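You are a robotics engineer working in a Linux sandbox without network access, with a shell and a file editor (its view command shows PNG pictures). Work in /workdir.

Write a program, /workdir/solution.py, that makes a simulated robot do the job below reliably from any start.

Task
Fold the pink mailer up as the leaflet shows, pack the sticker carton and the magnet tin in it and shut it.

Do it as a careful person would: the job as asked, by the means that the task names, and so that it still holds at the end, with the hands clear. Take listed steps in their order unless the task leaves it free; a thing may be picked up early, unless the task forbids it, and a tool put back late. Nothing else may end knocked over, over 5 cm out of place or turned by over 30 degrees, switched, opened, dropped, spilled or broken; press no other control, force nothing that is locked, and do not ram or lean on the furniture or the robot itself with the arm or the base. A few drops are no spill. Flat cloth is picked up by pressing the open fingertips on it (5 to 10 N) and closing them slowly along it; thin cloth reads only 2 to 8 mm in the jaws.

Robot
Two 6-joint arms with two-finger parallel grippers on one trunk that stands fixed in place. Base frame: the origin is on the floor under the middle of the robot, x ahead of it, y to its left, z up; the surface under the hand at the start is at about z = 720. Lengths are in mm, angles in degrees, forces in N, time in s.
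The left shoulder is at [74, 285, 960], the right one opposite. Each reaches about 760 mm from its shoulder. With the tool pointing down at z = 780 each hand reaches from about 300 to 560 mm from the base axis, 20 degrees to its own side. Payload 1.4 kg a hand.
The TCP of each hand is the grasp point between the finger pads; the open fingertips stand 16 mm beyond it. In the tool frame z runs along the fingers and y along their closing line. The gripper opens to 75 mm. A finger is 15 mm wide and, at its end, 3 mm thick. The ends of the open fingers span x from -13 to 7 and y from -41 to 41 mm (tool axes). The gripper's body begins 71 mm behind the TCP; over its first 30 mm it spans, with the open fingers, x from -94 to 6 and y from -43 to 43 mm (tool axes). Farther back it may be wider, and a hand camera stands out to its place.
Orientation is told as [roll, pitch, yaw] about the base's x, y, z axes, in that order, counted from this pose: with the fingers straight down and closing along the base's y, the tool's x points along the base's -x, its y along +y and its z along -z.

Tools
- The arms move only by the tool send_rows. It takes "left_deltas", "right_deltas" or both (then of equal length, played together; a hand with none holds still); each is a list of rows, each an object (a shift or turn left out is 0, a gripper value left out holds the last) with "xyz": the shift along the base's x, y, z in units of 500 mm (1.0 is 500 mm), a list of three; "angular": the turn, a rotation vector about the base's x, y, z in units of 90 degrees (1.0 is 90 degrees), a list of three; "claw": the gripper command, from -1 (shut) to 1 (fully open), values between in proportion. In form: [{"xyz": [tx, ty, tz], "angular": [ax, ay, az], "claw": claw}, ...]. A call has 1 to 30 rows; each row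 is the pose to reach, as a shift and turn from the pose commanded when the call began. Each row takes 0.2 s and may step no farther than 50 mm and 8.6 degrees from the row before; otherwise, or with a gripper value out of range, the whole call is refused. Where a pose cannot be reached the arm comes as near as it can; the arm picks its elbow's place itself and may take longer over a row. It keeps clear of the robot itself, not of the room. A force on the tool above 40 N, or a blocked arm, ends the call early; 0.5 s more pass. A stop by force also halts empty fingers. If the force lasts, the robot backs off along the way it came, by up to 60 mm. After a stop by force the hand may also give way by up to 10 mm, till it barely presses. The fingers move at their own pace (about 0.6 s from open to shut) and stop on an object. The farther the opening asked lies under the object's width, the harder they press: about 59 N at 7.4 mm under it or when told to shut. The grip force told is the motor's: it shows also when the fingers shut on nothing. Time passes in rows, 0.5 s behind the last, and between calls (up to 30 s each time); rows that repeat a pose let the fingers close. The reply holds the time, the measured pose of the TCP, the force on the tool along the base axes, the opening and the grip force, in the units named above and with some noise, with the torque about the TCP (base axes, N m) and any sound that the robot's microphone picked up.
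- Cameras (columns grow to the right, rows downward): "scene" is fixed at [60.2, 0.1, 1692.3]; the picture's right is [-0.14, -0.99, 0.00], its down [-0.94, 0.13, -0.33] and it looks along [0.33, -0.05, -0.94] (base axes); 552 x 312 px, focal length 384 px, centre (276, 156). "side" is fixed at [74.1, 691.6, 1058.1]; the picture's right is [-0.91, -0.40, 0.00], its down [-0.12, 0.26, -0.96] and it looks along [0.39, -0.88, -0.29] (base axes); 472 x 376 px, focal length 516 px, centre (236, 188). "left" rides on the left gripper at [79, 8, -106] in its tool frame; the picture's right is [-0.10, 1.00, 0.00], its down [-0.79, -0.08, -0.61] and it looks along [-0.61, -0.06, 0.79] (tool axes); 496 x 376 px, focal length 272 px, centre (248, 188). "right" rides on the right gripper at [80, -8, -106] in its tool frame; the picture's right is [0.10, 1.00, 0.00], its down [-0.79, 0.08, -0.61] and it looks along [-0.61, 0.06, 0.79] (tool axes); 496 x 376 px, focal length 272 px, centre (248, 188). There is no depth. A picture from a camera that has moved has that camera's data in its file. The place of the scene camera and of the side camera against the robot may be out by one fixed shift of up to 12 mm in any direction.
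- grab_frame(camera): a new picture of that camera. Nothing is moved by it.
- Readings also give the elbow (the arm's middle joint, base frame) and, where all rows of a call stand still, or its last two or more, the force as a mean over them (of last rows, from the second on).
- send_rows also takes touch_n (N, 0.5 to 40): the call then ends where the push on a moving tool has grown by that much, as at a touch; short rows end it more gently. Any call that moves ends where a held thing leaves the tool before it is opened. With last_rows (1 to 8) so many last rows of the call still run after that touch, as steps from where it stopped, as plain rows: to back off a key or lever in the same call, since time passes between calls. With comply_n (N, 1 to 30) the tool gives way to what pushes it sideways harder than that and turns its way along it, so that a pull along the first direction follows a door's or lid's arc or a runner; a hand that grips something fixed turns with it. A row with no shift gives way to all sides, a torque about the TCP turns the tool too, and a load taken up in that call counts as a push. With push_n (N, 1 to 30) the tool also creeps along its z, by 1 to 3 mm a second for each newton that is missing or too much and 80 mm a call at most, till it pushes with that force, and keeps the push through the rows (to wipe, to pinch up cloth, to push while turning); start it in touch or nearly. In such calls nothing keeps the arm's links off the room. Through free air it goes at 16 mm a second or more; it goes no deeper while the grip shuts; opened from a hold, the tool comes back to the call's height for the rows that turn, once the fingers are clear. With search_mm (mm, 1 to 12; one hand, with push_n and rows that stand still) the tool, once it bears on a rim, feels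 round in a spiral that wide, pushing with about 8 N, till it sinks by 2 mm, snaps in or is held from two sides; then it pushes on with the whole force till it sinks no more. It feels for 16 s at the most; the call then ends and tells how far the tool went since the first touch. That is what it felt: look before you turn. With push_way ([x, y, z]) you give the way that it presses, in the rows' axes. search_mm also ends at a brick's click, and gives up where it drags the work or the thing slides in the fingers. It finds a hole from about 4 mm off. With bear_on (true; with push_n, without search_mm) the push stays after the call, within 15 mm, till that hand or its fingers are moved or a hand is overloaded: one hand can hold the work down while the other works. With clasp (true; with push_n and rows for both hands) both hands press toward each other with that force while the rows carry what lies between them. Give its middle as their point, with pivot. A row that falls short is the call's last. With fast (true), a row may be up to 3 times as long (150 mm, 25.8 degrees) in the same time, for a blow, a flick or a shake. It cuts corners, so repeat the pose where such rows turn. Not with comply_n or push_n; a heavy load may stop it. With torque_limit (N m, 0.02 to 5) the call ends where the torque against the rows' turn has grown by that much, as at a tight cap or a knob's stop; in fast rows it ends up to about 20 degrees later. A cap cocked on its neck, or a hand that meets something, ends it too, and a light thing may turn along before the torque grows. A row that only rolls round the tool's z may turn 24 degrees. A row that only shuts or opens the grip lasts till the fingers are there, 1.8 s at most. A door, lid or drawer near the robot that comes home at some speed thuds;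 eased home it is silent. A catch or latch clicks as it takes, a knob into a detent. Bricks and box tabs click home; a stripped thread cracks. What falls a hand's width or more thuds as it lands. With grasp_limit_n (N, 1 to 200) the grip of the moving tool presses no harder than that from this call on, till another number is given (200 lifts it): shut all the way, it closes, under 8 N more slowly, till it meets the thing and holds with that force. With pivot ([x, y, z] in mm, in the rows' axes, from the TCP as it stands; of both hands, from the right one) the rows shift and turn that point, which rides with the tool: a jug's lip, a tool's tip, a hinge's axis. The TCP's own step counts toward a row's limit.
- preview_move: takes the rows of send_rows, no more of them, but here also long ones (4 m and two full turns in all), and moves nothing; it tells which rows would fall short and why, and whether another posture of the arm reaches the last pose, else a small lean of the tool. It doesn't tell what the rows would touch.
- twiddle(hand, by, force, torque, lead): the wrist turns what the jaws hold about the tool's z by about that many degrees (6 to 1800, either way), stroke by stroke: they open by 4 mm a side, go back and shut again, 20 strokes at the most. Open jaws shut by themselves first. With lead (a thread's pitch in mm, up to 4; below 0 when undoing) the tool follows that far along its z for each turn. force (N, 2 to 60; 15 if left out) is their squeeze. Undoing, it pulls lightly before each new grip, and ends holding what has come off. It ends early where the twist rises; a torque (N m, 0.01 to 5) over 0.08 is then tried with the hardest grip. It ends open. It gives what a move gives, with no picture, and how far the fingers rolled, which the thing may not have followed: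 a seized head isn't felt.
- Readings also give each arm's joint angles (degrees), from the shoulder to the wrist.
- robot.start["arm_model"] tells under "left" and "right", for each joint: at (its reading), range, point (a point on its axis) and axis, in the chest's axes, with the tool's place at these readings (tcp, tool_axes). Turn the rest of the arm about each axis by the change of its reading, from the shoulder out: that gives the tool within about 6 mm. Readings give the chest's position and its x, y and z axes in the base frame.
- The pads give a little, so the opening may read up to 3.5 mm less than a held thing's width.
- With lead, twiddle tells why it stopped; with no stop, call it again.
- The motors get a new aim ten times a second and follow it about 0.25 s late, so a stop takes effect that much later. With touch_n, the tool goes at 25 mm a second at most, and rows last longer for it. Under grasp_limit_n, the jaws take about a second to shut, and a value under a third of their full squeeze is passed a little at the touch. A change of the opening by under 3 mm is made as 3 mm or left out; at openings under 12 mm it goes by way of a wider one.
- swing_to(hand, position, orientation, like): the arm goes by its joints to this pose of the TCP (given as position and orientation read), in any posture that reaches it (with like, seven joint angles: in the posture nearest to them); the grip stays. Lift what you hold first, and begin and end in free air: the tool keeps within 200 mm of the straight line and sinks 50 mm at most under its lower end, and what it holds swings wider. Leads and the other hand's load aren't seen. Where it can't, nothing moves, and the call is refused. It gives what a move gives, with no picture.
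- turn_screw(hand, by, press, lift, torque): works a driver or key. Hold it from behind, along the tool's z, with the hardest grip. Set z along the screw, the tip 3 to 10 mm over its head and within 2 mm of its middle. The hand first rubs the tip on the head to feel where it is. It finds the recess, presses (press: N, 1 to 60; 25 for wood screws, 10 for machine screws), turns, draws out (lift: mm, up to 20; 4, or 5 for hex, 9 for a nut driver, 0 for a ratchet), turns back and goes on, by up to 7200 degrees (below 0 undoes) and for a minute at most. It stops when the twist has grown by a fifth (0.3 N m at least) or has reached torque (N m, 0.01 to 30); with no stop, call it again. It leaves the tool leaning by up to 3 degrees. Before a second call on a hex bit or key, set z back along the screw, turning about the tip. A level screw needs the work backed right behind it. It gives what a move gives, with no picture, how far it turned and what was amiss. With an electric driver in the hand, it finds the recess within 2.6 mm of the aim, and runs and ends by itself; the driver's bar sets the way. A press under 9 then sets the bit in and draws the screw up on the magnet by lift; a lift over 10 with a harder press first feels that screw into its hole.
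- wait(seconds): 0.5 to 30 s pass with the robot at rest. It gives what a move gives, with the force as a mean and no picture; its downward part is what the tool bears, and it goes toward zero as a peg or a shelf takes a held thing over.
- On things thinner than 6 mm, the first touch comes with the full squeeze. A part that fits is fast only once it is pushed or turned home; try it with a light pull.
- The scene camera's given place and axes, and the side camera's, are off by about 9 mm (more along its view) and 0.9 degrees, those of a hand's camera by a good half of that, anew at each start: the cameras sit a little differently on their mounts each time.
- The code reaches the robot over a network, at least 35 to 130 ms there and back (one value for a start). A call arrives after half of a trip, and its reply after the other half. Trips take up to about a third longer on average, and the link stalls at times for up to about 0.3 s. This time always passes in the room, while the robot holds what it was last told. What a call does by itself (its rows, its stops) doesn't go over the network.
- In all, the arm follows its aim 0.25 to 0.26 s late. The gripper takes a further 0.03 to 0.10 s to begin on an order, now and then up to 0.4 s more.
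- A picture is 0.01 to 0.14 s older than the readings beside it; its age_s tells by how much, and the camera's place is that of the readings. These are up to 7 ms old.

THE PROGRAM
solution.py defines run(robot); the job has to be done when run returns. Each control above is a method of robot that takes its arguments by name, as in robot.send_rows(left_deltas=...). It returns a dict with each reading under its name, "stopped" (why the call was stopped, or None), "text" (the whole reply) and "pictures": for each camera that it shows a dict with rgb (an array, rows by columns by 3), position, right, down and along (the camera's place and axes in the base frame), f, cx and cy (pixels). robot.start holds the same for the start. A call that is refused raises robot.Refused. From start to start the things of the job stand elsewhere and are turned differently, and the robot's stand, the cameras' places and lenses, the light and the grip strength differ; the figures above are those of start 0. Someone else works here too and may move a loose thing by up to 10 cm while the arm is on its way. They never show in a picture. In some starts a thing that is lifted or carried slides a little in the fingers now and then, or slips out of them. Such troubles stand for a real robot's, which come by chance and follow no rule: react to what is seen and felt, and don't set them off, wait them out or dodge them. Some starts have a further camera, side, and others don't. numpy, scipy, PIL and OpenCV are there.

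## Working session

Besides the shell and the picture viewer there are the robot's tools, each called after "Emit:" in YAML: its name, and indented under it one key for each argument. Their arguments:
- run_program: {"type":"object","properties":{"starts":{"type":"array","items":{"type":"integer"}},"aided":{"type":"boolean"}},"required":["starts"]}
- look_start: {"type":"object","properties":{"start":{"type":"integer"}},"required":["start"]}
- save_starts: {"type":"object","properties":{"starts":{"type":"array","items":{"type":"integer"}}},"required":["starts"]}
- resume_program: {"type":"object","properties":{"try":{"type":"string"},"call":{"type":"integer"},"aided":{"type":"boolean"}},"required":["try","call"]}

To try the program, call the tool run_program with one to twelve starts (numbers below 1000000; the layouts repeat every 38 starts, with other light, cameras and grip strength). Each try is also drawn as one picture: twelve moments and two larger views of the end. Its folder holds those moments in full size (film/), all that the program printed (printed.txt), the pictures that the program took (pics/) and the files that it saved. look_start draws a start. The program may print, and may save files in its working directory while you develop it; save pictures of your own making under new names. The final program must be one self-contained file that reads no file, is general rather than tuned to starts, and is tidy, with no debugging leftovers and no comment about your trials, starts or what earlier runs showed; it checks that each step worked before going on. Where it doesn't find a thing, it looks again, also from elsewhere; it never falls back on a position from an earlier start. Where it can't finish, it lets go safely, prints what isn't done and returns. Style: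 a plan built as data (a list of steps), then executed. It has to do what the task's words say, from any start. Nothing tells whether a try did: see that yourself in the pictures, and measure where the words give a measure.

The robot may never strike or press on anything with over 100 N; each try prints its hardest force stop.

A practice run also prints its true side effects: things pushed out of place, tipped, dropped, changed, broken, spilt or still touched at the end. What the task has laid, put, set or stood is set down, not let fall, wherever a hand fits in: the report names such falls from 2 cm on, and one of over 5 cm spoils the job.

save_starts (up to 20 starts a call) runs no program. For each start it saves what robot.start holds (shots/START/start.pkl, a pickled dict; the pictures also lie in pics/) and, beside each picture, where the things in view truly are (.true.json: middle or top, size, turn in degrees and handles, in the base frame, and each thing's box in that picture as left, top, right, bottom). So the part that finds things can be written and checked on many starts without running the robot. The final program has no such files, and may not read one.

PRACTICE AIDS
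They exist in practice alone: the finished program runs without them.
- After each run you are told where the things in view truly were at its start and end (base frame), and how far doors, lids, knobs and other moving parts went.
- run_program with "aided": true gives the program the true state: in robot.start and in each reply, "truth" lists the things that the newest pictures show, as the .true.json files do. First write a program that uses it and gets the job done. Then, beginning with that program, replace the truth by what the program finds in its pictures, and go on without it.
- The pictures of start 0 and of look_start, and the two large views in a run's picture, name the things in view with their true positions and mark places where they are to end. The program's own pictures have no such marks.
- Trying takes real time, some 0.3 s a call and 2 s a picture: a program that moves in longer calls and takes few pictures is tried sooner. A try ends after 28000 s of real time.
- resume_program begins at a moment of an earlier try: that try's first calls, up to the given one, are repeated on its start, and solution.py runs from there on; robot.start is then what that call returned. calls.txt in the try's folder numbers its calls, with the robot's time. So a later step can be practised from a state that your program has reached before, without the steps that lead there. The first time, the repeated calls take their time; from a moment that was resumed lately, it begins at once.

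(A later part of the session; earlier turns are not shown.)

```bash
cd /workdir; cat src/66_lid* src/70_packing*; cat dev/harness.py
```

```text
# ---------------------------------------------------------------- the lid

def lid_axes(job, angle=None):
    """The middle of the lid's hinge, the way from there along the lid, and the way its inside faces."""
    back, lid = job.mailer.angles["back"], job.mailer.angles["lid"] if angle is None else angle
    return FLOOR_Y * BACK + CARD / 2 * UP + ray(BACK, back, WALL), ray(BACK, back + lid), ray(BACK, back + lid + 90)


def fold_tuck(job):
    """Takes the tuck flap from the side and turns it over, letting the lid give way backward."""
    def key(lid, tuck, width=0.5):
        hinge, along, inward = lid_axes(job, lid)
        radial = ray(along, tuck, 1, inward)
        return Key(hinge + (TUCK_Y - LID_Y) * along + 27 * radial + 52 * OUT,
                   (-ray(radial, 60, 1, OUT), ray(radial, 150, 1, OUT)), width)

    with held_for(job, "right", job.station(FACING - 13, 30, 420)) as hand:
        lid, tuck = job.mailer.angles["lid"], job.mailer.angles["tuck"]
        hand.reach(key(lid, tuck, 40), 50)
        hand.grip(0.5)
        for angles in np.linspace((lid, tuck), (-55, 130), 7)[1:]:
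            hand.stroke([key(*angles)], 12, swing=6)
        hand.stroke([key(*angles) for angles in np.linspace((-55, 130), (-15, 70), 5)[1:]], 12, swing=6)
        job.assume({"lid": -25.0, "tuck": 65.0})
        hand.withdraw(60, 30)


def bend_wing(job, hand):
    """Takes a wing by its edge and turns it in."""
    def key(angle, width=0.5):
        radial = ray(OUT, angle, 1, inward)
        slant = np.interp(angle, (0, 90), (20, 10))
        return Key(hinge + 60 * along + WING_X * OUT + 25 * radial,
                   (-ray(radial, slant, 1, along), -ray(radial, slant + 90, 1, along)), width)

    hinge, along, inward = lid_axes(job)
    name = f"{hand.name} wing"
    hand.reach(key(job.mailer.angles[name], 36), 50)
    hand.grip(0.5)
    for angles in np.linspace(job.mailer.angles[name], 118, 9)[1:].reshape(-1, 2):
        hand.stroke([key(angle) for angle in angles], 12, swing=7)
    hand.stroke([key(angle) for angle in np.linspace(118, 62, 5)[1:]], 12, swing=7)
    job.assume({name: 58.0})
    hand.withdraw(60, 30)


def flatten_wing(job, hand):
    """Pushes a half folded wing over with one finger while the other passes behind the lid, and squeezes it flat."""
    def key(out, depth, width, push=0.0, lift=0.0):
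        return Key(hinge + 42 * along + out * OUT + (depth - width / 2) * inward,
                   (-ray(OUT, 13, 1, along), -ray(OUT, 103, 1, along)), width, lift * inward - push * OUT)

    hinge, along, inward = lid_axes(job)
    name = f"{hand.name} wing"
    hand.reach(key(WING_X + 12 + 32 / np.tan(np.radians(job.mailer.angles[name])), 30, 52), 50)
    for values in ((95, 31, 52, 4, 1), (82, 31, 52, 6, 0.5), (68, 28, 46, 6), (56, 24, 36, 6), (46, 20, 28, 6)):
        hand.stroke([key(*values)])
    hand.grip(10)
    job.assume({name: 90.0})
    hand.stroke([key(50, 62, FULL_WIDTH)], hold=2)
    hand.stroke([key(120, 62, FULL_WIDTH)], 15)


def fold_wing(job, side):
    name = f"{side} wing"
    with held_for(job, side, job.station(FACING - 14 * END[side])) as hand:
        if job.mailer.angles[name] < 45:
            bend_wing(job, hand)
            hand.look(LID_RANGES, {name: range(0, 101, 10)})
        if job.mailer.angles[name] >= 45:
            flatten_wing(job, hand)


def gape_of(job):
    return 180 - job.mailer.angles["back"] - job.mailer.angles["lid"]


def hold_ridge(holder):
    """Presses one finger on a side wall's top, with the other against its outer face so that it cannot slip inside."""
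    key = Key(np.array([88, 3, 57]), (54, 10, 0), 12)
    holder.reach(key._replace(tip=key.tip + ray(OUT, 36, 18)), 40)
    holder.stroke([key._replace(tip=key.tip - ray(OUT, 36, 2)), key._replace(force=-23 * UP)], 6)


def on_lid(job, gape, reach, slope, width=FULL_WIDTH, down=0.0, back=0.0, lift=0.0):
    """The key with one fingertip on the lid, so far from its hinge, and the other at a slope beyond its front edge."""
    hinge, along, inward = lid_axes(job, 180 - gape - job.mailer.angles["back"])
    pointing = ray(along, slope + 90, 1, inward)
    return Key(hinge + reach * along - (CARD / 2 + lift) * inward + ray(along, slope, width / 2, inward) - 2.5 * pointing,
               (ray(pointing, 25, 1, -OUT), OUT), width, down * inward - back * along)


def tuck_in(job, hand, holder):
    """Swings the lid over with one finger and bends the tuck flap in behind the front wall with the other."""
    def swung(gape, **more):
        return key(gape, 97, gape - np.interp(gape, (40, 80), (14, 0)), **more)

    key = partial(on_lid, job)
    hold_ridge(holder)
    if holder.tip[2] < 44:
        raise Trouble(f"the {holder.name} hand has slipped off the side wall")
    hand.look()
    gape = gape_of(job)
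    hand.reach(swung(gape, lift=np.interp(gape, (70, 115), (12, 22))), 70)
    for gapes in np.linspace(gape, 36, 8).reshape(-1, 2):
        hand.stroke([swung(gape, down=1.5) for gape in gapes])
    hand.stroke([key(36, 97, 40, 50, 1.5)], swing=6)
    hand.stroke([key(36, 94, 60, 36, 1.5, 1)], swing=6)
    for gape, reach in ((36, 85), (35, 77), (27, 77), (19, 77)):
        hand.follow([key(gape, reach, 60, 36)], 4)
        job.rig.settle({hand.name: hand.pose(key(gape, reach, 60, 36))}, 2, 2)
    hand.stroke([key(18, 78, 42, 46, 2.5, 1), key(17, 80, 17, 62, 2.5)], swing=6)
    holder.withdraw()


def shut_lid(job):
    """Tucks the flap in, unless it is in already, and presses the lid home."""
    hand, holder = Hand(job, "right"), Hand(job, "left")
    if gape_of(job) > 85:
        bring(job, job.station(FACING - 26, -10), (15, 4))
    if gape_of(job) > 24:
        tuck_in(job, hand, holder)
    else:
        hand.reach(on_lid(job, 24, 82, 17, 62, lift=8), 50)
    for gape, down in ((12, 3), (6, 3), (0, 4), (0, 12), (0, 22)):
        hand.stroke([on_lid(job, gape, 82, gape, 62, down)])
    job.assume({"lid": 90.0, "tuck": 90.0})
    hand.withdraw(90)

# ---------------------------------------------------------------- the carton and the tin

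THING_SIDE = {"carton": "left", "tin": "right"}
SEATS = {"carton": (frame(turn(UP, 90), (-21, 4, CARD)), 20), "tin": (frame(turn(UP, 180), (38, 2, CARD)), 8)}
GENTLE_GRIP, GOOD_MATCH, ASIDE_Y = 8, 0.33, 385.0


def find_thing(job, name):
    """Looks for a thing all over the table, and from elsewhere if it is hidden."""
    for spot in (None, (260, 500, 960), (400, 330, 1020), (380, 130, 1020)):
        for hand in (THING_SIDE[name], other(THING_SIDE[name])):
            if spot is not None:
                job.go(hand, tool_at(np.multiply(spot, (1, job.arms[hand].side, 1)), (0.2, 0, -1), -OUT), FULL_WIDTH)
            for camera in ("scene", hand):
                place, match = spot_thing(job.rig.look(camera), name, np.array([450.0, 0.0]), 600)
                if match > GOOD_MATCH:
                    job.things[name] = place
                    return place
            job.go(hand, PARKED[hand])
    raise Trouble(f"the {name} is not to be seen")


def best_grasp(job, name, place, pitches):
    """The hand, the turn of a thing's frame and the tool's pose in that frame with which the thing is best taken."""
    def merit(option):
        hand, place, grasp = option
        arm, pose = job.arms[hand], place @ grasp
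        margin = min(arm.margin(shifted(pose, rise * UP)) for rise in (0, 85))
        if margin < 0:
            return margin - 500
        balls = arm.balls(pose, THING_WIDTH[name] + 14)
        return min(margin, 25) + 4 * min(gap(balls, obstacles), beam_gap(balls), 8) + 10 * (hand == THING_SIDE[name]) + 3 * place[0, 0]

    job.things.pop(name, None)
    obstacles = job.obstacles()
    job.things[name] = place
    places = [place @ frame(turn(UP, yaw)) for yaw in range(0, 360, 180 if name == "carton" else 20)]
    grasps = [tool_at(4.5 * UP, ray(-UP, pitch, 1, OUT), -OUT) for pitch in pitches]
    return max(itertools.product(HANDS, places, grasps), key=merit)


def level_at(job, place):
    return TABLE_Z + CARD * (panel_at(apply(inverse(job.mailer.place), place[:3, 3])[:2]) == 1)


def look_down(job, hand, target):
    """Takes a picture of a point from as steeply above it as the arm allows."""
    arm, obstacles = job.arms[hand], job.obstacles()
    job.go(other(hand), PARKED[other(hand)])
    out = unit((target - (60, 300 * arm.side, 0)) * (1, 1, 0))
    for slope, roll in itertools.product(range(5, 46, 5), (90, -90, 60, -60, 0)):
        sight, camera_side = ray(-UP, slope, 1, out), turn(UP, roll) @ -out
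        pose = tool_at(target, ray(sight, 17, 1, camera_side), camera_side)
        pose = shifted(pose, target - 260 * sight - apply(pose, arm.mount[:3, 3]))
        if arm.margin(pose) > 5 and job.room(hand, pose, FULL_WIDTH, obstacles) > 20:
            job.go(hand, pose, FULL_WIDTH)
            break
    return job.rig.look(hand)


def pick_up(job, name, pitches):
    """Finds a thing, looks at it closely and takes it gently. Tells the hand and its pose in the thing's frame."""
    hand, place, grasp = best_grasp(job, name, find_thing(job, name), pitches)
    for _ in range(3):
        job.go(other(hand), PARKED[other(hand)])
        job.go(hand, shifted(place @ grasp, 80 * UP), FULL_WIDTH)
        seen, match = spot_thing(job.rig.look(hand), name, place[:3, 3], 120, level_at(job, place))
        if match < GOOD_MATCH:
            seen, match = spot_thing(look_down(job, hand, place[:3, 3]), name, place[:3, 3], 120, level_at(job, place))
        if match < GOOD_MATCH:
            raise Trouble(f"the {name} is no longer there")
        shift = np.linalg.norm(seen[:2, 3] - place[:2, 3])
        hand, place, grasp = best_grasp(job, name, seen, pitches)
        if shift < 12:
            break
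    arm, pose = job.arms[hand], place @ grasp
    job.go(hand, shifted(pose, 80 * UP), FULL_WIDTH if place[2, 3] == TABLE_Z else THING_WIDTH[name] + 12)
    job.rig.move({hand: [shifted(pose, 24 * UP)]}, step=20)
    job.rig.settle({hand: shifted(pose, 24 * UP)}, 1.5)
    seen, match = spot_thing(job.rig.look(hand), name, place[:3, 3], 120, place[2, 3])
    if match > GOOD_MATCH and apart(seen, place)[0] > 12:
        raise Trouble(f"the {name} has been moved")
    if job.rig.move({hand: [shifted(arm.aim, -26 * UP)]}, step=7) or arm.tip[2] > place[2, 3] + THING_HEIGHT - 4:
        raise Trouble(f"the fingers do not get round the {name}")
    job.rig.settle({hand: pose}, 1.5, 2)
    job.rig.move({hand: [(arm.aim, 0)]}, hold=4, grasp_limit_n=GENTLE_GRIP)
    del job.things[name]
    job.carried = (hand, pose)
    return hand, grasp


def carry(job, name, goal, height, pitches, detour=lambda start: []):
    """Takes a thing from wherever it lies, carries it at a height and sets it down at a place. Tells the hand."""
    def move(*poses, **options):
        if abs(arm.width - THING_WIDTH[name]) > 7 or job.rig.move({hand: list(poses)}, carrying=True, **options):
            raise Trouble(f"the {name} is not firmly in the fingers")

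    hand, grasp = pick_up(job, name, pitches)
    arm, above = job.arms[hand], shifted(goal @ grasp, height * UP)
    move(shifted(arm.aim, height * UP), step=15)
    move(*[shifted(above, point - goal[:3, 3]) for point in detour(arm.tip)], above, step=25, swing=6)
    job.rig.settle({hand: above}, 1.5)
    move(shifted(arm.aim, (10 - height) * UP), shifted(arm.aim, (-3 - height) * UP), step=8)
    move((arm.aim, THING_WIDTH[name] + 10), hold=2, grasp_limit_n=FULL_GRIP)
    job.carried = None
    job.rig.move({hand: [shifted(arm.aim, 90 * UP)]}, step=20)
    return hand


def put_aside(job, name):
    """Sets a thing down where neither the blank nor the hands will come, unless it is there already."""
    find_thing(job, name)
    if not is_aside(job, name):
        goal = on_table(job.station(0)[0, 3] + 25, ASIDE_Y * job.arms[THING_SIDE[name]].side, 0)
        hand = carry(job, name, goal, 14, (10, 22, -5))
        job.go(hand, PARKED[hand])
        find_thing(job, name)


def is_aside(job, name):
    return name in job.things and abs(job.things[name][1, 3]) > ASIDE_Y - 25


def pack(job, name):
    """Sets a thing on its seat in the mailer, with the hand at a pitch that clears the lid's wings, and looks at it there."""
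    def before_the_wings(start):
        along = np.clip(apply(inverse(job.mailer.place), start)[0], -190, 190)
        return apply(job.mailer.place, [(along, -35, CARD), (seat[0, 3], -35, CARD)])

    job.track()
    bring(job, job.station(FACING), (40, 20))
    seat, pitch = SEATS[name]
    hand = carry(job, name, job.mailer.place @ seat, 82, (pitch,), before_the_wings)
    job.track()
    goal = (job.mailer.place @ seat)[:3, 3]
    seen, match = spot_thing(look_down(job, hand, goal), name, goal, 40, goal[2])
    if match > GOOD_MATCH and np.linalg.norm(seen[:3, 3] - goal) < 10:
        job.packed.add(name)
    job.go(hand, PARKED[hand])

# ================================================================ DEV HARNESS
import pickle, os, time, traceback, glob, sys, types
np.set_printoptions(suppress=True, linewidth=200, precision=1)
CHEAT=False; UNTIL=None; SAVE=True
_LOG=None
def log(*a):
    global _LOG
    if _LOG is None: _LOG=open('log.txt','w')
    print(*a,file=_LOG,flush=True)
TRUE={'front wall':'front','back wall':'back','lid':'lid','tuck flap':'tuck'}
for _s in ('left','right'): TRUE.update({f'{_s} {k}':f'{_s} {v}' for k,v in {'front ear':'front ear','back ear':'back ear','outer wall':'outer','wall top':'top','inner wall':'inner','lid wing':'wing'}.items()})
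def short(n): return ''.join(w[0] for w in n.split()) if ' ' in n else n
class Spy:
    def __init__(s, robot, n=0):
        s._r=robot; s.start=robot.start; s.n=n; s.Refused=robot.Refused; s.T={}; s.last=robot.start; s.job=None; s.heard=[]; s.eat(robot.start)
    def eat(s,r):
        for t in r.get('truth') or []: s.T[t['name'].replace('pink mailer','').strip()]=t
    def angles(s): return {TRUE[n]:t['now'] for n,t in s.T.items() if n in TRUE and 'now' in t}
    def __getattr__(s,name):
        f=getattr(s._r,name)
        def call(**k):
            try: r=f(**k)
            except s.Refused as e: log('   REFUSED',name,e); raise
            s.n+=1; s.eat(r)
            if 'time_s' in r: s.last=r
            if r.get('stopped'): log('   [%d] stopped: %s'%(s.n,r['stopped']))
            if 'time_s' in r:
                extra=[l for l in r['text'].split('\n') if l and not l.startswith(('time_s','left_','right_','chest','left joints','right joints','stopped','stops so far'))]
                if extra: log('   [%d]'%s.n,extra)
            return r
        return call
def _reg():
    m=types.ModuleType('<run_path>'); m.__dict__.update(globals()); sys.modules['<run_path>']=m
def _key(r): return (round(r['time_s'],2),tuple(r['left_position']),tuple(r['right_position']))
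def checkpoint(job,number,tag=''):
    _reg(); spy=job.rig.robot
    if not SAVE: return
    spy.wait(seconds=0.5); job.rig.robot=None; job.rig.reply={k:v for k,v in spy.last.items() if k not in ('pictures','truth')}
    pickle.dump((_key(spy.last),spy.n,number,spy.T,job),open(f'ck_{spy.n:04d}.pkl','wb')); job.rig.robot=spy
    log(f'== checkpoint {spy.n} step {number} {tag} t={spy.last["time_s"]}')
def restore(robot):
    _reg(); best=(1e9,); me=np.hstack(_key(robot.start))
    for p in sorted(glob.glob('/workdir/runs/*/ck_*.pkl'),reverse=True):
        if int(p.split('/')[3][:3])<67: break
        rec=pickle.load(open(p,'rb')); d=np.abs(np.hstack(rec[0])-me)*([5]+[1]*6)
        if d.sum()<best[0]: best=(d.sum(),p,rec)
    k,n,number,T,job=best[2]
    if best[0]>0.01: _print('restored',best[1],'off',best[0],k,_key(robot.start))
    if best[0]>15: raise SystemExit('no checkpoint')
    spy=Spy(robot,n); spy.T=T; job.rig.robot=spy; spy.job=job; return job,number
_SEEN={}
def changes(spy):
    now={short(k):v for k,v in spy.angles().items()}; out=[]; m=spy.T.get('')
    if m: now.update(x=m['centre'][0],y=m['centre'][1],yaw=m['yaw'],tilt=m['tilt'])
    for n,c in (('sticker carton','C'),('magnet tin','T')):
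        if n in spy.T: now.update({c+a:v for a,v in zip('xyz',spy.T[n]['centre'])})
        if abs(v-_SEEN.get(k,0))>=1.5: out.append('%s=%.0f'%(k,v)); _SEEN[k]=v
    return ' '.join(out)
_send=Rig.send
def _send2(self,rows,options,*a):
    r=_send(self,rows,options,*a); job=self.robot.job
    names=[f.name for f in traceback.extract_stack() if f.name not in ('move','_send2','stroke','run','carry_out','_carry_out','<module>','travel','__enter__','__exit__')][-2:]
    I=inverse(job.mailer.place) if job.mailer else np.eye(4); f=lambda v:'('+','.join('%.0f'%x for x in v)+')'; g=lambda v:'(%.0f,%.0f,%.1f)'%tuple(v)
    A=self.arms; ch=changes(self.robot)
    if names[-1] not in ('go','settle') or ch:
        log('  %d'%self.robot.n,names[-1],*['%s%s w%s F%s'%(h[0],g(apply(I,A[h].tip)),'%.1f g%.0f'%(A[h].width,A[h].grip) if A[h].grip>2 and A[h].width>1 else '%.0f'%A[h].width,f(I[:3,:3]@A[h].push())) for h in rows],'|',ch)
    return r
Rig.send=_send2
def state(job):
    m=job.mailer; spy=job.rig.robot; t=spy.angles(); T=spy.T.get('')
    if m is None: return ''
    s='(%.0f,%.0f,%.0f)'%(*m.place[:2,3],yaw_of(m.place))
    if T: s+=' err(%.0f,%.0f,%.0f)'%(*(m.place[:2,3]-T['centre'][:2]),wrap(yaw_of(m.place)-T['yaw']))
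    return s+' '+' '.join(f'{short(n)}={a:.0f}'+(f'[{t[n]:.0f}]' if n in t and abs(t[n]-a)>4 else '') for n,a in m.angles.items() if abs(a)>3 or abs(t.get(n,0))>3)
_track=Job.track; _look=Rig.look; _PICS=[]
def _look2(self,name):
    p=_look(self,name); _PICS.append((name,p)); del _PICS[:-3]; return p
Rig.look=_look2
def _track2(self,*ranges,hands=HANDS,**k):
    prior=self.mailer; t0=time.process_time(); fit=_track(self,*ranges,hands=hands,**k); spy=self.rig.robot
    log(f'[{spy.n}] LOOK share {fit.share():.2f} n {fit.found.sum()} {time.process_time()-t0:.0f}s',state(self))
    if SAVE:
        _reg(); pics=[(n,cv2.imencode('.png',p.rgb.astype(np.uint8))[1],p.camera,p.focal,p.centre,p.level,p.slack,np.packbits(p.free>.5)) for n,p in _PICS[-1-len(hands):]]
        pickle.dump(dict(pics=pics,prior=prior,ranges=ranges,locked=set(self.locked),true=spy.angles(),place=spy.T.get(''),got=self.mailer),open(f'look_{spy.n:04d}.pkl','wb'))
    if CHEAT:
        fixed={f"{side} {part}" for side in self.locked for part in SIDE_PARTS}
        bad={n:a for n,a in spy.angles().items() if abs(a-self.mailer.angles[n])>(7 if ' ' not in n else 14) and n not in fixed}
        if bad: log('   CHEAT',bad); NOTE.append('cheat '+' '.join(f'{short(n)}={self.mailer.angles[n]:.0f}[{a:.0f}]' for n,a in bad.items())); self.assume(bad)
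    return fit
Job.track=_track2
_spot=spot_thing
def spot_thing(picture,name,middle,reach,level=TABLE_Z):
    r=_spot(picture,name,middle,reach,level)
    if r[0] is not None: log('   spot',name,'eye z %.0f reach %d match %.2f off %.0f'%(picture.eye[2],reach,r[1],np.linalg.norm(r[0][:2,3]-middle[:2])))
    return r
NOTE=[]
_print=print
def print(*a,**k):
    if 'file' in k: return _print(*a,**k)
    log('PRINT',*a); NOTE.append(' '.join(map(str,a))[:110])
def _carry_out(job,number,step):
    tries=[0]
    def act(job):
        if tries[0]: checkpoint(job,number,'retry')
        tries[0]+=1; log(f'#### {step.name} try {tries[0]}'); step.act(job)
    checkpoint(job,number,step.name); n0=job.rig.robot.n; NOTE.clear()
    try: ok=carry_out(job,step._replace(act=act))
    except Exception: ok=False; log(traceback.format_exc()); NOTE.append(traceback.format_exc()[-300:])
    line=f'STEP {number} @{n0} {step.name}: {"ok" if ok else "FAILED"} x{tries[0]} {state(job)} {"; ".join(NOTE)}'; log(line)
    if tries[0]>1 or not ok or NOTE: _print(f'{number}@{n0} {step.name}: {"ok" if ok else "FAILED"} x{tries[0]}',"; ".join(NOTE)[:300])
    return ok
def begin(robot):
    if robot.start['time_s']>0.3: return restore(robot)
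    spy=Spy(robot); job=spy.job=Job(spy); return job,0
def run(robot):
    job,first=begin(robot); t0=time.time()
    for number,step in list(enumerate(PLAN))[first:UNTIL]:
        if not _carry_out(job,number,step): break
    else: checkpoint(job,number+1,'end')
    if UNTIL is None: let_go(job)
    _print('end',number,state(job),'real %.0fs'%(time.time()-t0))
```

```bash
cd /workdir; cat src/30_arms* src/10_geometry*
```

```text
# ---------------------------------------------------------------- the arms

JOINT_RANGE = np.array([[-148, 173], [-88, 118], [20, 175], [-88, 88], [2, 178], [-118, 118]], float)
JOINT_STIFFNESS = np.array([80, 80, 80, 10, 10, 10]) * 1000.0
JOINT_FRICTION = np.array([4, 5, 4, 1, 0.7, 0.5])
UPPER_ARM, FOREARM, FOREARM_RISE, WRIST = 264.0, 245.0, 60.0, 74.0
WRIST_TO_TCP = np.array([44.0, 0.0, 166.3])
TIP = np.array([0.5, 0.0, 16.0])
FULL_WIDTH = 75.0


class Trouble(Exception):
    """A step that could not be done."""


def spin(axis, degrees):
    """A turn about one of the three coordinate axes."""
    c, s = np.cos(np.radians(degrees)), np.sin(np.radians(degrees))
    i, j = (axis + 1) % 3, (axis + 2) % 3
    rotation = np.eye(3)
    rotation[i, i], rotation[i, j], rotation[j, i], rotation[j, j] = c, -s, s, c
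    return rotation


def arm_links(side, q):
    """The frames of turret, upper arm, forearm, wrist, hand and tool; side is 1 on the left and -1 on the right."""
    steps = (((60, 300 * side, 960), 2, -side * q[0]), ((20, 0, 0), 1, q[1]), ((0, 0, UPPER_ARM), 1, q[2]),
             ((-FOREARM_RISE, 0, FOREARM), 1, q[3]), ((0, 0, WRIST), 0, side * (90 - q[4])))
    links = [np.eye(4)]
    for shift, axis, angle in steps:
        links.append(links[-1] @ frame(spin(axis, angle), shift))
    roll = spin(2, -side * q[5])
    return links[1:] + [links[-1] @ frame(roll, roll @ WRIST_TO_TCP)]


def arm_joints(side, tool):
    """The joint angles that put the tool there, or None beyond the arm's length."""
    x, z = tool[:3, 0], tool[:3, 2]
    wrist = apply(tool, -WRIST_TO_TCP) - (60, 300 * side, 960)
    heading = np.arctan2(wrist[1], wrist[0])
    out, across = np.array([np.cos(heading), np.sin(heading), 0]), np.array([-np.sin(heading), np.cos(heading), 0])
    pitch = np.arctan2(z @ out, z[2]) % (2 * np.pi)
    inward = np.cos(pitch) * out - np.sin(pitch) * UP
    roll = np.arctan2(np.cross(z, inward) @ x, inward @ x)
    r, h = wrist @ out - WRIST * np.sin(pitch) - 20, wrist[2] - WRIST * np.cos(pitch)
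    a, b, d = UPPER_ARM, np.hypot(FOREARM, FOREARM_RISE), np.hypot(r, h)
    if not 60 < d < a + b:
        return None
    shoulder = np.arctan2(r, h) - np.arccos((a * a + d * d - b * b) / (2 * a * d))
    elbow = np.pi - np.arccos((a * a + b * b - d * d) / (2 * a * b)) + np.arctan2(FOREARM_RISE, FOREARM)
    return np.degrees([-side * heading, shoulder, elbow, pitch - shoulder - elbow,
                       np.pi / 2 + side * np.arcsin(np.clip(z @ across, -1, 1)), -side * roll])


HAND_BALLS = np.array([(-70, 18, -92, 27), (-70, -18, -92, 27), (-18, 18, -92, 27), (-18, -18, -92, 27), (-44, 0, -122, 44),
                       (-44, 0, -166, 50), (86, 0, -116, 28), (35, 0, -105, 16)], float)
FINGER_BALLS = np.array([(0, 2, 8, 8), (-8, 3, -10, 15), (-20, 8, -34, 20), (-12, 12, -58, 19), (-42, 12, -52, 19),
                        (-72, 12, -62, 19)], float)


def arm_balls(side, q, width):
    """The arm as balls: middle and radius."""
    links = arm_links(side, q)
    hand = np.vstack([HAND_BALLS] + [(FINGER_BALLS + (0, width / 2, 0, 0)) * (1, s, 1, 1) for s in (-1, 1)])
    joints = [links[1][:3, 3], links[2][:3, 3], apply(links[2], (-60, 0, 50)), links[3][:3, 3], links[4][:3, 3]]
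    limbs = [(*(a + (b - a) * k / n), radius) for a, b, radius, n in zip(joints, joints[1:], (50, 50, 40, 48), (7, 2, 6, 2))
             for k in range(n)]
    return np.vstack([np.column_stack([apply(links[-1], hand[:, :3]), hand[:, 3]]), limbs])


def tool_at(tip, pointing, camera_side):
    """The tool's frame with the middle of the fingertips at a point."""
    z = unit(pointing)
    x = unit(camera_side - z * np.dot(camera_side, z))
    rotation = np.column_stack([x, np.cross(z, x), z])
    return frame(rotation, tip - rotation @ TIP)


def shifted(f, shift):
    return frame(f[:3, :3], f[:3, 3] + shift)


def between(a, b, share):
    rotation = cv2.Rodrigues(cv2.Rodrigues(b[:3, :3] @ a[:3, :3].T)[0] * share)[0] @ a[:3, :3]
    return frame(rotation, a[:3, 3] + share * (b[:3, 3] - a[:3, 3]))


def apart(a, b):
    """The distance and the angle between two frames."""
    cosine = (np.trace(b[:3, :3] @ a[:3, :3].T) - 1) / 2
    return np.linalg.norm(b[:3, 3] - a[:3, 3]), np.degrees(np.arccos(np.clip(cosine, -1, 1)))


def read_pose(reply, hand):
    rotation = Rotation.from_euler("xyz", reply[hand + "_orientation"], degrees=True).as_matrix()
    return frame(rotation @ TOOL_DOWN, reply[hand + "_position"])


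class Arm:
    """One arm: what it reads, what it was told, and how the truth differs from both."""

    def __init__(self, name, start):
        self.name, self.side = name, 1 if name == "left" else -1
        self.offsets, self.shift = np.zeros(6), np.zeros(3)
        self.read(start)
        self.command, self.opening = self.reading, FULL_WIDTH
        self.mount = inverse(self.reading) @ Picture(start["pictures"][name]).camera

    def read(self, reply):
        self.reading = read_pose(reply, self.name)
        self.width, self.grip = reply[self.name + "_width"], reply[self.name + "_grip_force"]

    def at_joints(self, q):
        return shifted(arm_links(self.side, q + self.offsets)[-1], self.shift)

    def as_true(self, tool):
        q = arm_joints(self.side, tool)
        return tool if q is None else self.at_joints(q)

    def joints_for(self, pose):
        q = arm_joints(self.side, shifted(pose, -self.shift))
        return None if q is None else q - self.offsets

    @property
    def pose(self):
        return self.as_true(self.reading)

    @property
    def aim(self):
        return self.as_true(self.command)

    @property
    def tip(self):
        return apply(self.pose, TIP)

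    def balls(self, pose=None, width=None):
        q = self.joints_for(self.pose if pose is None else pose)
        return arm_balls(self.side, q + self.offsets, self.width if width is None else width) + (*self.shift, 0)

    def levers(self, q):
        tip = apply(self.at_joints(q), TIP)
        return np.array([apply(self.at_joints(q + 0.01 * step), TIP) - tip for step in np.eye(6)]) / np.radians(0.01)

    def pressing(self, pose, force):
        """The aim at which the soft arm, held at a pose, presses with a force at its fingertips."""
        q = self.joints_for(pose)
        if q is None:
            raise Trouble(f"the {self.name} hand cannot reach")
        return self.at_joints(q + np.degrees(self.levers(q) @ force / JOINT_STIFFNESS))

    def push(self):
        """The force with which the fingertips press, told by how far the joints lag."""
        q = self.joints_for(self.pose)
        torques = np.radians(self.joints_for(self.aim) - q) * JOINT_STIFFNESS
        return np.linalg.lstsq(self.levers(q) / JOINT_FRICTION[:, None], torques / JOINT_FRICTION, rcond=None)[0]

    def margin(self, pose):
        """How many degrees the joints stay inside their ranges at a true pose."""
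        q = self.joints_for(pose)
        return -90.0 if q is None else min((q - JOINT_RANGE[:, 0]).min(), (JOINT_RANGE[:, 1] - q).min())


class Rig:
    """Moves the hands along true poses and takes pictures with true camera places."""

    def __init__(self, robot):
        self.robot, self.reply = robot, robot.start
        self.arms = {name: Arm(name, robot.start) for name in HANDS}
        self.scene_fix, self.levels, self.clicks = np.eye(4), {}, 0

    def take(self, reply):
        self.reply = reply
        self.clicks += sum(line.count("click") for line in reply["text"].splitlines() if line.startswith("heard"))
        for arm in self.arms.values():
            arm.read(reply)
        return reply

    def move(self, paths, step=40.0, swing=8.0, hold=0, carrying=False, restore=True, **options):
        """Plays {hand: [pose or (pose, opening), ...]} together. Tells why it stopped early, or None."""
        legs = max(len(path) for path in paths.values())
        now = {name: (self.arms[name].aim, self.arms[name].opening) for name in paths}
        rows = {name: [] for name in paths}
        for leg in range(legs):
            goals = {name: path[min(leg, len(path) - 1)] for name, path in paths.items()}
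            goals = {name: goal if isinstance(goal, tuple) else (goal, now[name][1]) for name, goal in goals.items()}
            gaps = np.array([apart(now[name][0], goals[name][0]) for name in paths])
            count = max(1, int(np.ceil((gaps / (step, swing)).max() - 1e-3)))
            for name in paths:
                (a, open_a), (b, open_b) = now[name], goals[name]
                rows[name] += [(between(a, b, share), open_a + share * (open_b - open_a))
                               for share in np.arange(1, count + 1) / count]
            now = goals
        for name in paths:
            rows[name] += rows[name][-1:] * hold
            if min(self.arms[name].margin(pose) for pose, _ in rows[name]) < -3:
                raise Trouble(f"the {name} hand cannot reach")
        for first in range(0, len(rows[name]), 30):
            stopped = self.send({name: rows[name][first:first + 30] for name in paths}, options, restore)
            if stopped and "left the tool" in stopped and not carrying:
                done = first + int(re.search(r"row (\d+)", stopped + " row 1")[1]) - 1
                return self.move({name: rows[name][done:] for name in paths}, step, swing, **options)
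            if stopped:
                return stopped
        return None

    def travel(self, hand, poses, opening):
        """Takes a hand through some poses by its joints, and lets it come to rest."""
        arm = self.arms[hand]
        path, joints = [], [arm.joints_for(pose) for pose in [arm.aim] + poses]
        for a, b in zip(joints, joints[1:]):
            fine = [arm.at_joints(a + share * (b - a)) for share in np.linspace(0, 1, 9)]
            count = int(8 * max((np.array(apart(p, q)) / (45, 8)).max() for p, q in zip(fine, fine[1:]))) + 1
            path += [(arm.at_joints(a + (k + 1) / count * (b - a)), opening) for k in range(count)]
        return self.move({hand: path}, step=48, swing=8.4, hold=1)

    def send(self, rows, options, restore):
        deltas, ends = {}, {}
        for name, poses in rows.items():
            arm = self.arms[name]
            deltas[name + "_deltas"] = []
            for pose, opening in poses:
                goal = arm_links(arm.side, arm.joints_for(pose))[-1]
                swing = Rotation.from_matrix(goal[:3, :3] @ arm.command[:3, :3].T).as_rotvec(degrees=True)
                deltas[name + "_deltas"].append({"xyz": ((goal[:3, 3] - arm.command[:3, 3]) / 500).tolist(),
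                                                 "angular": (swing / 90).tolist(),
                                                 "claw": float(np.clip(2 * opening / FULL_WIDTH - 1, -1, 1))})
            ends[name] = (goal, opening)
        reply = self.take(self.robot.send_rows(**deltas, **options))
        resting = {name: [(arm.aim, arm.opening)] for name, arm in self.arms.items() if name not in rows}
        short = "out of reach" in reply["text"]
        for name, arm in self.arms.items():
            arm.command, arm.opening = ends.get(name, (arm.command, arm.opening))
            if reply["stopped"] or short:
                self.aim_anew(arm, reply)
        if resting and restore and (short or "left the tool" in (reply["stopped"] or "")):
            self.move(resting, step=12, restore=False)
        return reply["stopped"]

    def aim_anew(self, arm, reply):
        """After a call that ended early, tells an arm to stay where it reads, so that its command is known again."""
        arm.command = read_pose(reply, arm.name)
        arm.opening = min(arm.opening, arm.width) if reply[arm.name + "_grip_force"] > 4 else arm.width
        with contextlib.suppress(self.robot.Refused):
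            self.take(self.robot.swing_to(hand=arm.name, position=reply[arm.name + "_position"],
                                          orientation=reply[arm.name + "_orientation"],
                                          like=reply[arm.name + "_joint angles"]))

    def settle(self, goals, within=0.8, tries=3):
        """Trims the commands of hands in free air till they truly stand at their goals."""
        for _ in range(tries):
            errors = {name: goal[:3, 3] - self.arms[name].pose[:3, 3] for name, goal in goals.items()}
            errors = {name: error for name, error in errors.items() if np.linalg.norm(error) > within}
            if not errors:
                break
            self.move({name: [frame(goals[name][:3, :3], self.arms[name].aim[:3, 3] + error)]
                       for name, error in errors.items()})

    def look(self, name):
        picture = Picture(self.robot.grab_frame(camera=name)["pictures"][name], self.levels.get(name))
        if name in self.arms:
            picture.camera = self.arms[name].pose @ self.arms[name].mount
            hide_gripper(picture, self.arms[name].pose, self.arms[name].width, 6)
        else:
            picture.camera, picture.slack = self.scene_fix @ picture.camera, (0.05, 1.0)
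        for arm in self.arms.values():
            if arm.name != name:
                hide_balls(picture, arm.balls())
        return picture
import contextlib
import itertools
import re
from collections import namedtuple
from functools import partial

import cv2
import numpy as np
from scipy.optimize import least_squares
from scipy.spatial.distance import cdist
from scipy.spatial.transform import Rotation

# ---------------------------------------------------------------- frames

TABLE_Z = 720.0
UP = np.array([0.0, 0.0, 1.0])
TOOL_DOWN = np.diag([-1.0, 1.0, -1.0])
HANDS = ("left", "right")


def unit(v):
    v = np.asarray(v, float)
    return v / np.linalg.norm(v)


def capped(v, most):
    return v * min(1.0, most / (np.linalg.norm(v) + 1e-9))


def turn(axis, degrees):
    return cv2.Rodrigues(unit(axis) * np.radians(degrees))[0]


def frame(rotation=None, position=(0, 0, 0)):
    result = np.eye(4)
    if rotation is not None:
        result[:3, :3] = rotation
    result[:3, 3] = position
    return result


def inverse(f):
    return frame(f[:3, :3].T, -f[:3, :3].T @ f[:3, 3])


def apply(f, points):
    return np.asarray(points, float) @ f[:3, :3].T + f[:3, 3]


def twist(x):
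    """The frame given by a rotation vector in degrees and a shift."""
    return frame(cv2.Rodrigues(np.radians(np.asarray(x[:3], float)))[0], x[3:6])


def turn_about(point, axis, degrees):
    rotation = turn(axis, degrees)
    return frame(rotation, point - rotation @ np.asarray(point, float))


def on_table(x, y, yaw):
    return frame(turn(UP, yaw), (x, y, TABLE_Z))


def yaw_of(f):
    return np.degrees(np.arctan2(f[1, 0], f[0, 0]))


def wrap(degrees):
    return (degrees + 180.0) % 360.0 - 180.0


# ---------------------------------------------------------------- the mailer
# The mailer's frame lies on the table under the middle of its floor, with x
# along its long side and y toward the lid. Outlines are those of the flat blank.

CARD = 2.6
FLOOR_X, FLOOR_Y, WALL = 93.1, 56.5, 59.2
EAR_X, EAR_END = 89.9, 142.2
TOP_X, INNER_X, INNER_END = 152.3, 159.2, 217.0
LID_Y, TUCK_Y, TUCK_END = 115.7, 225.3, 278.0
WING_X, WING_END = 82.0, 131.7
SLOT_X, SLOT_Y = (84.3, 88.7), (18.0, 42.0)


def mirrored(points, sx=1, sy=1):
    return [(sx * x, sy * y) for x, y in points]


def both_halves(points):
    return points + mirrored(points, sx=-1)[::-1]


def mailer_panels():
    """name: (parent, a point of the hinge, the way from the hinge into the panel, outline)."""
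    notch = [(10 * np.sin(a), -LID_Y + 10 * np.cos(a)) for a in np.radians([90, 68, 45, 22, 1])]
    corner = [(58.5 + 19 * np.cos(a), TUCK_END - 19 + 19 * np.sin(a)) for a in np.radians([0, 22, 45, 68, 90])]
    panels = {
        "floor": (None, None, None, both_halves([(FLOOR_X, -FLOOR_Y), (FLOOR_X, FLOOR_Y)])),
        "front": ("floor", (0, -FLOOR_Y), (0, -1), both_halves([(EAR_X, -FLOOR_Y), (EAR_X, -LID_Y)] + notch)),
        "back": ("floor", (0, FLOOR_Y), (0, 1), both_halves([(EAR_X, FLOOR_Y), (EAR_X, LID_Y)])),
        "lid": ("back", (0, LID_Y), (0, 1), both_halves([(WING_X, LID_Y), (WING_X, TUCK_Y)])),
        "tuck": ("lid", (0, TUCK_Y), (0, 1), both_halves([(77.5, TUCK_Y)] + corner)),
    }
    ear = [(EAR_X, 59.8), (138.5, 60.6), (EAR_END, 64.5), (EAR_END, 97.8), (117.3, 111.8), (EAR_X, 113.8)]
    wing = [(WING_X, 117.8), (94, 120.7), (104, 127.2), (113.8, 136.6), (123.7, 151), (WING_END, 164),
            (WING_END, 200.8), (WING_X, 218.3)]
    for s, side in ((-1, "left"), (1, "right")):
        def strip(x0, y0, x1, y1):
            return mirrored([(x0, -y0), (x1, -y1), (x1, y1), (x0, y0)], s)
        panels[side + " outer"] = ("floor", (s * FLOOR_X, 0), (s, 0), strip(FLOOR_X, 58, TOP_X, 58))
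        panels[side + " top"] = (side + " outer", (s * TOP_X, 0), (s, 0), strip(TOP_X, 54.8, INNER_X, 54.6))
        panels[side + " inner"] = (side + " top", (s * INNER_X, 0), (s, 0), strip(INNER_X, 54.6, INNER_END, 51.8))
        panels[side + " front ear"] = ("front", (s * EAR_X, 0), (s, 0), mirrored(ear, s, -1))
        panels[side + " back ear"] = ("back", (s * EAR_X, 0), (s, 0), mirrored(ear, s))
        panels[side + " wing"] = ("lid", (s * WING_X, 0), (s, 0), mirrored(wing, s))
    return panels


PANELS = mailer_panels()
SLOTS = [mirrored([(SLOT_X[0], SLOT_Y[0]), (SLOT_X[1], SLOT_Y[0]), (SLOT_X[1], SLOT_Y[1]), (SLOT_X[0], SLOT_Y[1])],
                  sx, sy) for sx in (-1, 1) for sy in (-1, 1)]


NAMES = list(PANELS)
SIDE_PARTS = ("outer", "top", "inner", "front ear", "back ear")


class Mailer:
    """Where the mailer lies and how far each crease is folded, named by the panel beyond it."""

    def __init__(self, place, angles=None):
        self.place = place
        self.angles = dict.fromkeys(NAMES[1:], 0.0) | (angles or {})

    def but(self, angles=None, place=None):
        return Mailer(self.place if place is None else place, self.angles | (angles or {}))

    def frames(self):
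        """For each panel, the frame that takes it from the flat blank to where it is."""
        frames = {"floor": self.place}
        for name, angle in self.angles.items():
            parent, hinge, way, _ = PANELS[name]
            frames[name] = frames[parent] @ turn_about((*hinge, CARD / 2), (way[1], -way[0], 0), angle)
        return frames

    def outlines(self):
        return [apply(f, [(x, y, CARD / 2) for x, y in PANELS[name][3]]) for name, f in self.frames().items()]
```

```bash
cd /workdir; cat dev/lg.sh; cat dev/sub.py; cat dev/sides.py | head -40; python3 dev/sides.py 072 | head -40
```

```text
#!/bin/bash
# lg.sh run_start 'from regex' 'to regex' [width]
awk "/$2/{f=1} f{print} f&&/$3/{if(n++||\"$2\"!~/$3/)exit}" /workdir/runs/$1/log.txt | grep -v "let_go\|^== check" | sed -E 's/ (front|back|lo|lt|li|lfe|lbe|ro|rt|ri|rfe|rbe)=90( |$)/ /g; s/ (front|back|lo|lt|li|lfe|lbe|ro|rt|ri|rfe|rbe)=90( |$)/ /g; s/ (front|back|lo|lt|li|lfe|lbe|ro|rt|ri|rfe|rbe)=90( |$)/ /g; s/^ +//; s/; the commanded pose.*//; s/\(the readings are.*//; s/ share//; s/-0([,)])/0\1/g; s/ \| *$//' | cut -c1-${4:-130}
import os; os.chdir('/workdir')
def sub(f,a,b,cnt=1):
    f='src/'+[n for n in os.listdir('src') if n.startswith(str(f))][0] if isinstance(f,int) else f
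    s=open(f).read(); assert a in s,(f,a); open(f,'w').write(s.replace(a,b,cnt))
def cut(f,a,z,b):
    """replace from a up to (not including) z; z None = end"""
    f='src/'+[n for n in os.listdir('src') if n.startswith(str(f))][0] if isinstance(f,int) else f
    s=open(f).read(); i=s.index(a); j=len(s) if z is None else s.index(z,i); open(f,'w').write(s[:i]+b+s[j:])
import re,glob,sys
for f in sorted(sum((glob.glob('/workdir/runs/%s*/log.txt'%a) for a in sys.argv[1:]),[])):
    S={}; cur=None; out=[]
    for l in open(f):
        m=re.match(r'#### fold and lock the (\w+) side try (\d+)',l)
        if m: cur=dict(s=m[1][0],t=m[2],n=0,click=None,pre=(S.get('front'),S.get('back'))); out.append(cur) if int(m[2])<2 else None
        elif l.startswith('####'): cur=None
        if '|' in l:
            for k,v in re.findall(r'(\w+)=(-?\d+)',l.split('|')[1]): S[k]=int(v)
        if cur is None: continue
        if ' raise_side ' in l: cur['fb']=(S.get('front'),S.get('back'))
        if ' roll_inner_wall ' in l: cur['top']=S.get(cur['s']+'t'); cur['fb2']=(S.get('front'),S.get('back'))
        if ' seat_tabs ' in l and cur['click'] is None: cur['n']+=1
        if 'click' in l and cur['click'] is None: cur['click']=cur['n']
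    print(f.split('/')[3][1:],' || '.join('%s pre%s fb%s>%s top %s click@%s'%(c['s'],c['pre'],c.get('fb'),c.get('fb2'),c.get('top'),c['click']) for c in out).replace(', ',','))
72_start13 r pre(82,76) fb(82,89)>(84,89) top 91 click@2 || l pre(87,89) fb(87,89)>(87,89) top 99 click@2
72_start15 r pre(86,74) fb(86,79)>(86,79) top 59 click@None
72_start16 r pre(87,76) fb(87,85)>(87,85) top 95 click@1 || l pre(87,87) fb(88,87)>(88,87) top 99 click@3
72_start17 r pre(82,73) fb(82,90)>(84,90) top 93 click@3 || l pre(88,90) fb(88,90)>(88,90) top 99 click@1
72_start2 r pre(82,75) fb(82,91)>(82,91) top 64 click@None
72_start21 r pre(81,70) fb(81,90)>(84,90) top 90 click@8 || l pre(88,91) fb(88,90)>(88,90) top 99 click@1
72_start22 r pre(84,74) fb(84,90)>(85,90) top 98 click@2 || l pre(88,90) fb(88,90)>(88,90) top 98 click@1
72_start23 r pre(86,74) fb(86,89)>(86,91) top 97 click@2 || l pre(88,91) fb(88,91)>(88,91) top 99 click@1
72_start3 r pre(86,74) fb(86,88)>(86,88) top 99 click@1 || l pre(87,88) fb(87,88)>(87,88) top 98 click@1
72_start4 r pre(85,76) fb(85,87)>(85,87) top 98 click@3 || l pre(88,87) fb(88,87)>(88,87) top 98 click@3
72_start7 r pre(85,76) fb(85,88)>(85,88) top 98 click@2 || l pre(87,88) fb(87,88)>(87,88) top 98 click@2
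72_start9 r pre(86,76) fb(86,89)>(86,89) top 98 click@2 || l pre(88,89) fb(88,89)>(88,89) top 99 click@2
```

```bash
cd /workdir; awk '/checkpoint 314 /,/checkpoint 3[5-9][0-9] /' runs/072_start2/log.txt | cut -c1-210 | head -50; echo; awk '/checkpoint 390 /,/checkpoint 4[0-9][0-9] /' runs/072_start15/log.txt | cut -c1-210 | head -40
```

```text
== checkpoint 314 step 7 fold and lock the right side t=435.0
#### fold and lock the right side try 1
  316 reach l(-91,24,14.0) w26 F(-0,0,-1) | 
  318 hold_ear l(-91,26,12.8) w2.1 g59 F(-0,-0,-1) | y=0
  319 hold_ear l(-90,21,0.0) w2.4 g59 F(-1,-0,-19) | back=91 lbe=88
[321] LOOK share 0.83 n 361 0s (408,-2,-92) err(1,-2,-1) front=81 back=90 lid=-40 tuck=15 lfe=86 lbe=84 rfe=87 rbe=86
  323 reach r(228,1,12.7) w0 F(0,0,-2) | 
  325 set_down r(228,-0,-1.4) w0 F(0,-0,-4) | 
  326 peel r(214,-2,0.5) w0 F(-7,0,-0) | yaw=-92
  327 peel r(211,-3,16.4) w0 F(-8,0,1) | ri=8 rt=8
  328 peel r(203,-4,33.0) w0 F(-7,0,-1) | ri=18 rt=18
  329 peel r(197,-4,41.7) w0 F(-6,0,-2) | ri=29
  330 peel r(224,-2,46.5) w0 F(-0,0,1) | ri=10 rt=4
[333] LOOK share 0.79 n 369 1s (407,-2,-92) err(0,-3,-0) front=81 back=90 lid=-39 tuck=15 lfe=86 lbe=84[88] rt=-2[4] ri=15[10] rfe=87 rbe=86
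  335 reach r(236,1,12.3) w0 F(-2,0,-1) | 
  337 slip_under r(207,1,1.0) w0 F(-2,0,-1) | 
  338 crease_side r(176,-0,55.0) w0 F(-1,-0,1) | ri=22 rt=14 ro=21
  339 follow r(149,-0,82.7) w0 F(-1,0,1) | ri=19 rt=12 ro=45
  340 follow r(116,-1,98.2) w0 F(-1,0,-0) | ro=66 rbe=88
  341 crease_side r(196,-2,33.0) w0 F(-1,0,-0) | ri=11 rt=5 ro=29
  342 withdraw r(229,-11,59.2) w0 F(1,0,1) | lid=-41
[345] LOOK share 0.78 n 406 1s (409,-2,-93) err(2,-3,-1) front=81 back=90 lid=-39 tuck=14 lfe=86 lbe=84[88] ro=29 rt=1[5] ri=15[11] rfe=87 rbe=86
  347 reach r(202,-0,18.0) w0 F(-1,1,-1) | rbe=86
  349 raise_side r(170,-1,55.9) w0 F(-1,0,-0) | ro=32
  350 follow r(141,-2,77.8) w0 F(-2,1,-0) | ro=54 rbe=88
  351 follow r(118,4,80.0) w30 F(-2,0,-1) | ri=14 rt=8 ro=74
  352 follow r(101,-0,70.2) w55 F(-2,0,-1) | ro=89
  353 follow r(91,-0,60.0) w68 F(-4,1,-3) | ri=24 rt=18 rfe=90 ro=90 rbe=90
  354 follow r(80,-0,49.4) w68 F(-4,1,-3) | ri=26 rt=43
  355 follow r(71,-0,45.7) w62 F(-2,0,-2) | rt=60
  356 follow r(70,1,42.9) w54 F(-1,1,-3) | ri=34 rt=66
  357 follow r(71,1,38.0) w48 F(-1,1,-5) | ri=51
  358 follow r(73,2,30.2) w42 F(-1,1,-5) | ri=69
  359 follow r(78,3,20.8) w33 F(-2,1,-6) | ri=86
  360 roll_inner_wall r(78,2,14.9) w32 F(0,-0,-3) | ri=91 rt=64
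  361 roll_inner_wall r(80,3,13.9) w32 F(1,-1,2) | 
  362 ease l(-91,17,1.4) w2.1 g59 F(-0,-0,-8) | ro=89 lbe=89
  363 grip r(89,-0,13.9) w8.4 g42 F(-0,-0,0) | ri=114 rt=66 ro=90
  364 seat_tabs r(88,0,13.8) w14 F(1,-0,2) | ri=110 rt=64
  365 grip r(89,-0,14.2) w8.4 g36 F(0,-0,2) | ri=116
  366 seat_tabs r(91,-0,13.7) w8.4 g36 F(-0,0,-13) | 
  367 seat_tabs r(91,-2,12.7) w8.4 g36 F(-0,0,-21) | 
  368 seat_tabs r(93,-4,8.6) w8.7 g37 F(0,-0,-26) | 
  369 seat_tabs r(93,-4,3.4) w8.7 g37 F(0,-1,-24) | ri=114 rt=66
  370 seat_tabs r(89,-4,9.3) w13 F(1,-0,4) | rt=61
  371 grip r(90,-5,9.7) w8.4 g33 F(1,-0,4) | ri=118
  372 seat_tabs r(92,-6,8.9) w8.4 g32 F(0,0,-11) | 
  373 seat_tabs r(93,-7,8.4) w8.4 g33 F(0,0,-20) | 
  374 seat_tabs r(93,-9,4.0) w8.7 g33 F(1,-0,-25) | rt=62
  375 seat_tabs r(88,-4,11.7) w13 F(1,0,2) | ri=116 rt=60

== checkpoint 390 step 7 fold and lock the right side t=525.2
#### fold and lock the right side try 1
  392 reach l(-93,22,14.3) w26 F(-0,0,-1) | 
  393 settle l(-96,23,10.8) w26 F(-0,0,-0) | tilt=2
  396 hold_ear l(-93,25,10.3) w2.3 g53 F(-1,-0,1) | lbe=87 x=399 y=2 yaw=-96
  397 hold_ear l(-91,19,1.6) w2.3 g53 F(-1,1,-22) | back=79 tilt=0
[400] LOOK share 0.78 n 348 0s (396,1,-95) err(-2,-1,1) front=78[86] back=80 lid=-37 tuck=11 lfe=88 lbe=82[88] rfe=86 rbe=84
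  402 reach r(227,-1,10.6) w0 F(0,0,-0) | 
  403 set_down r(227,-0,-3.5) w0 F(0,-0,-3) | 
  404 peel r(214,-1,-2.1) w0 F(-7,0,2) | 
  405 peel r(211,-1,16.4) w0 F(-8,0,1) | rt=10 ri=9
  406 peel r(203,-1,32.4) w0 F(-7,-0,-0) | rt=18 ri=19
  407 peel r(194,-1,42.8) w0 F(-6,-0,-2) | ri=33
  408 peel r(224,-1,46.9) w0 F(-0,-0,1) | rt=4 ri=12
[411] LOOK share 0.84 n 399 0s (392,3,-96) err(-6,1,0) front=78[86] back=80 lid=-39 tuck=13 lfe=98[88] lbe=82[88] rt=7 ri=10 rfe=86 rbe=83
  413 reach r(235,1,10.7) w0 F(-1,-0,-0) | 
  415 slip_under r(204,-1,-1.0) w0 F(0,0,0) | 
  416 crease_side r(174,-0,55.6) w0 F(1,-1,2) | ro=24 rt=13 ri=23
  417 follow r(150,-1,82.7) w0 F(1,-1,1) | ro=44
  418 follow r(117,-4,97.9) w0 F(-0,0,0) | ro=63
  419 crease_side r(195,-1,34.3) w0 F(-0,0,-0) | ro=28 rt=6 ri=13
  420 withdraw r(227,-10,60.4) w0 F(2,-0,2) | 
[423] LOOK share 0.80 n 409 1s (396,2,-96) err(-2,-0,0) front=76[86] back=79 lid=-36 tuck=11 lfe=100[88] lbe=82[88] ro=30 rt=-1[6] ri=18[13] rfe=85 rbe=83
  425 reach r(201,1,17.3) w0 F(-1,0,-1) | 
  427 raise_side r(170,-0,55.7) w0 F(0,-0,0) | ro=33
  428 follow r(140,-2,78.4) w0 F(0,-0,1) | ro=54 rt=8 ri=15
  429 follow r(119,1,79.8) w30 F(-2,0,-1) | ro=71 rt=10 ri=18
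  430 follow r(100,-0,70.5) w55 F(-1,0,-1) | ro=85 rbe=88
  431 follow r(88,-1,59.5) w68 F(-1,0,-2) | rfe=90 ro=90 rt=15 rbe=90 ri=25
  432 follow r(80,-1,52.3) w68 F(-2,0,-3) | rt=25 ri=32
  433 follow r(76,-2,42.8) w62 F(-1,0,-3) | rt=50 rbe=93 ri=35
  434 follow r(72,-2,39.6) w55 F(-0,0,-3) | rt=64 rbe=95 ri=37
  435 follow r(70,-1,37.4) w48 F(-0,1,-4) | rt=69 ri=44
  436 follow r(73,0,28.9) w41 F(0,1,-3) | rt=64 ri=71
  437 follow r(78,2,23.5) w32.0 g2 F(-1,1,-6) | rt=60 rbe=93 ri=88
  438 roll_inner_wall r(77,-0,17.4) w32 F(0,0,-4) | rt=59 rbe=90 ri=94
  439 roll_inner_wall r(79,2,17.8) w32 F(1,0,-1) | ro=89
  440 ease l(-89,25,4.1) w2.3 g53 F(-0,0,-9) | ri=96
  441 grip r(89,1,16.5) w8.2 g40 F(-0,-0,-1) | ro=90 ri=122
  442 seat_tabs r(88,1,17.4) w12.5 g10 F(0,-0,0) | rt=50 ri=123
```

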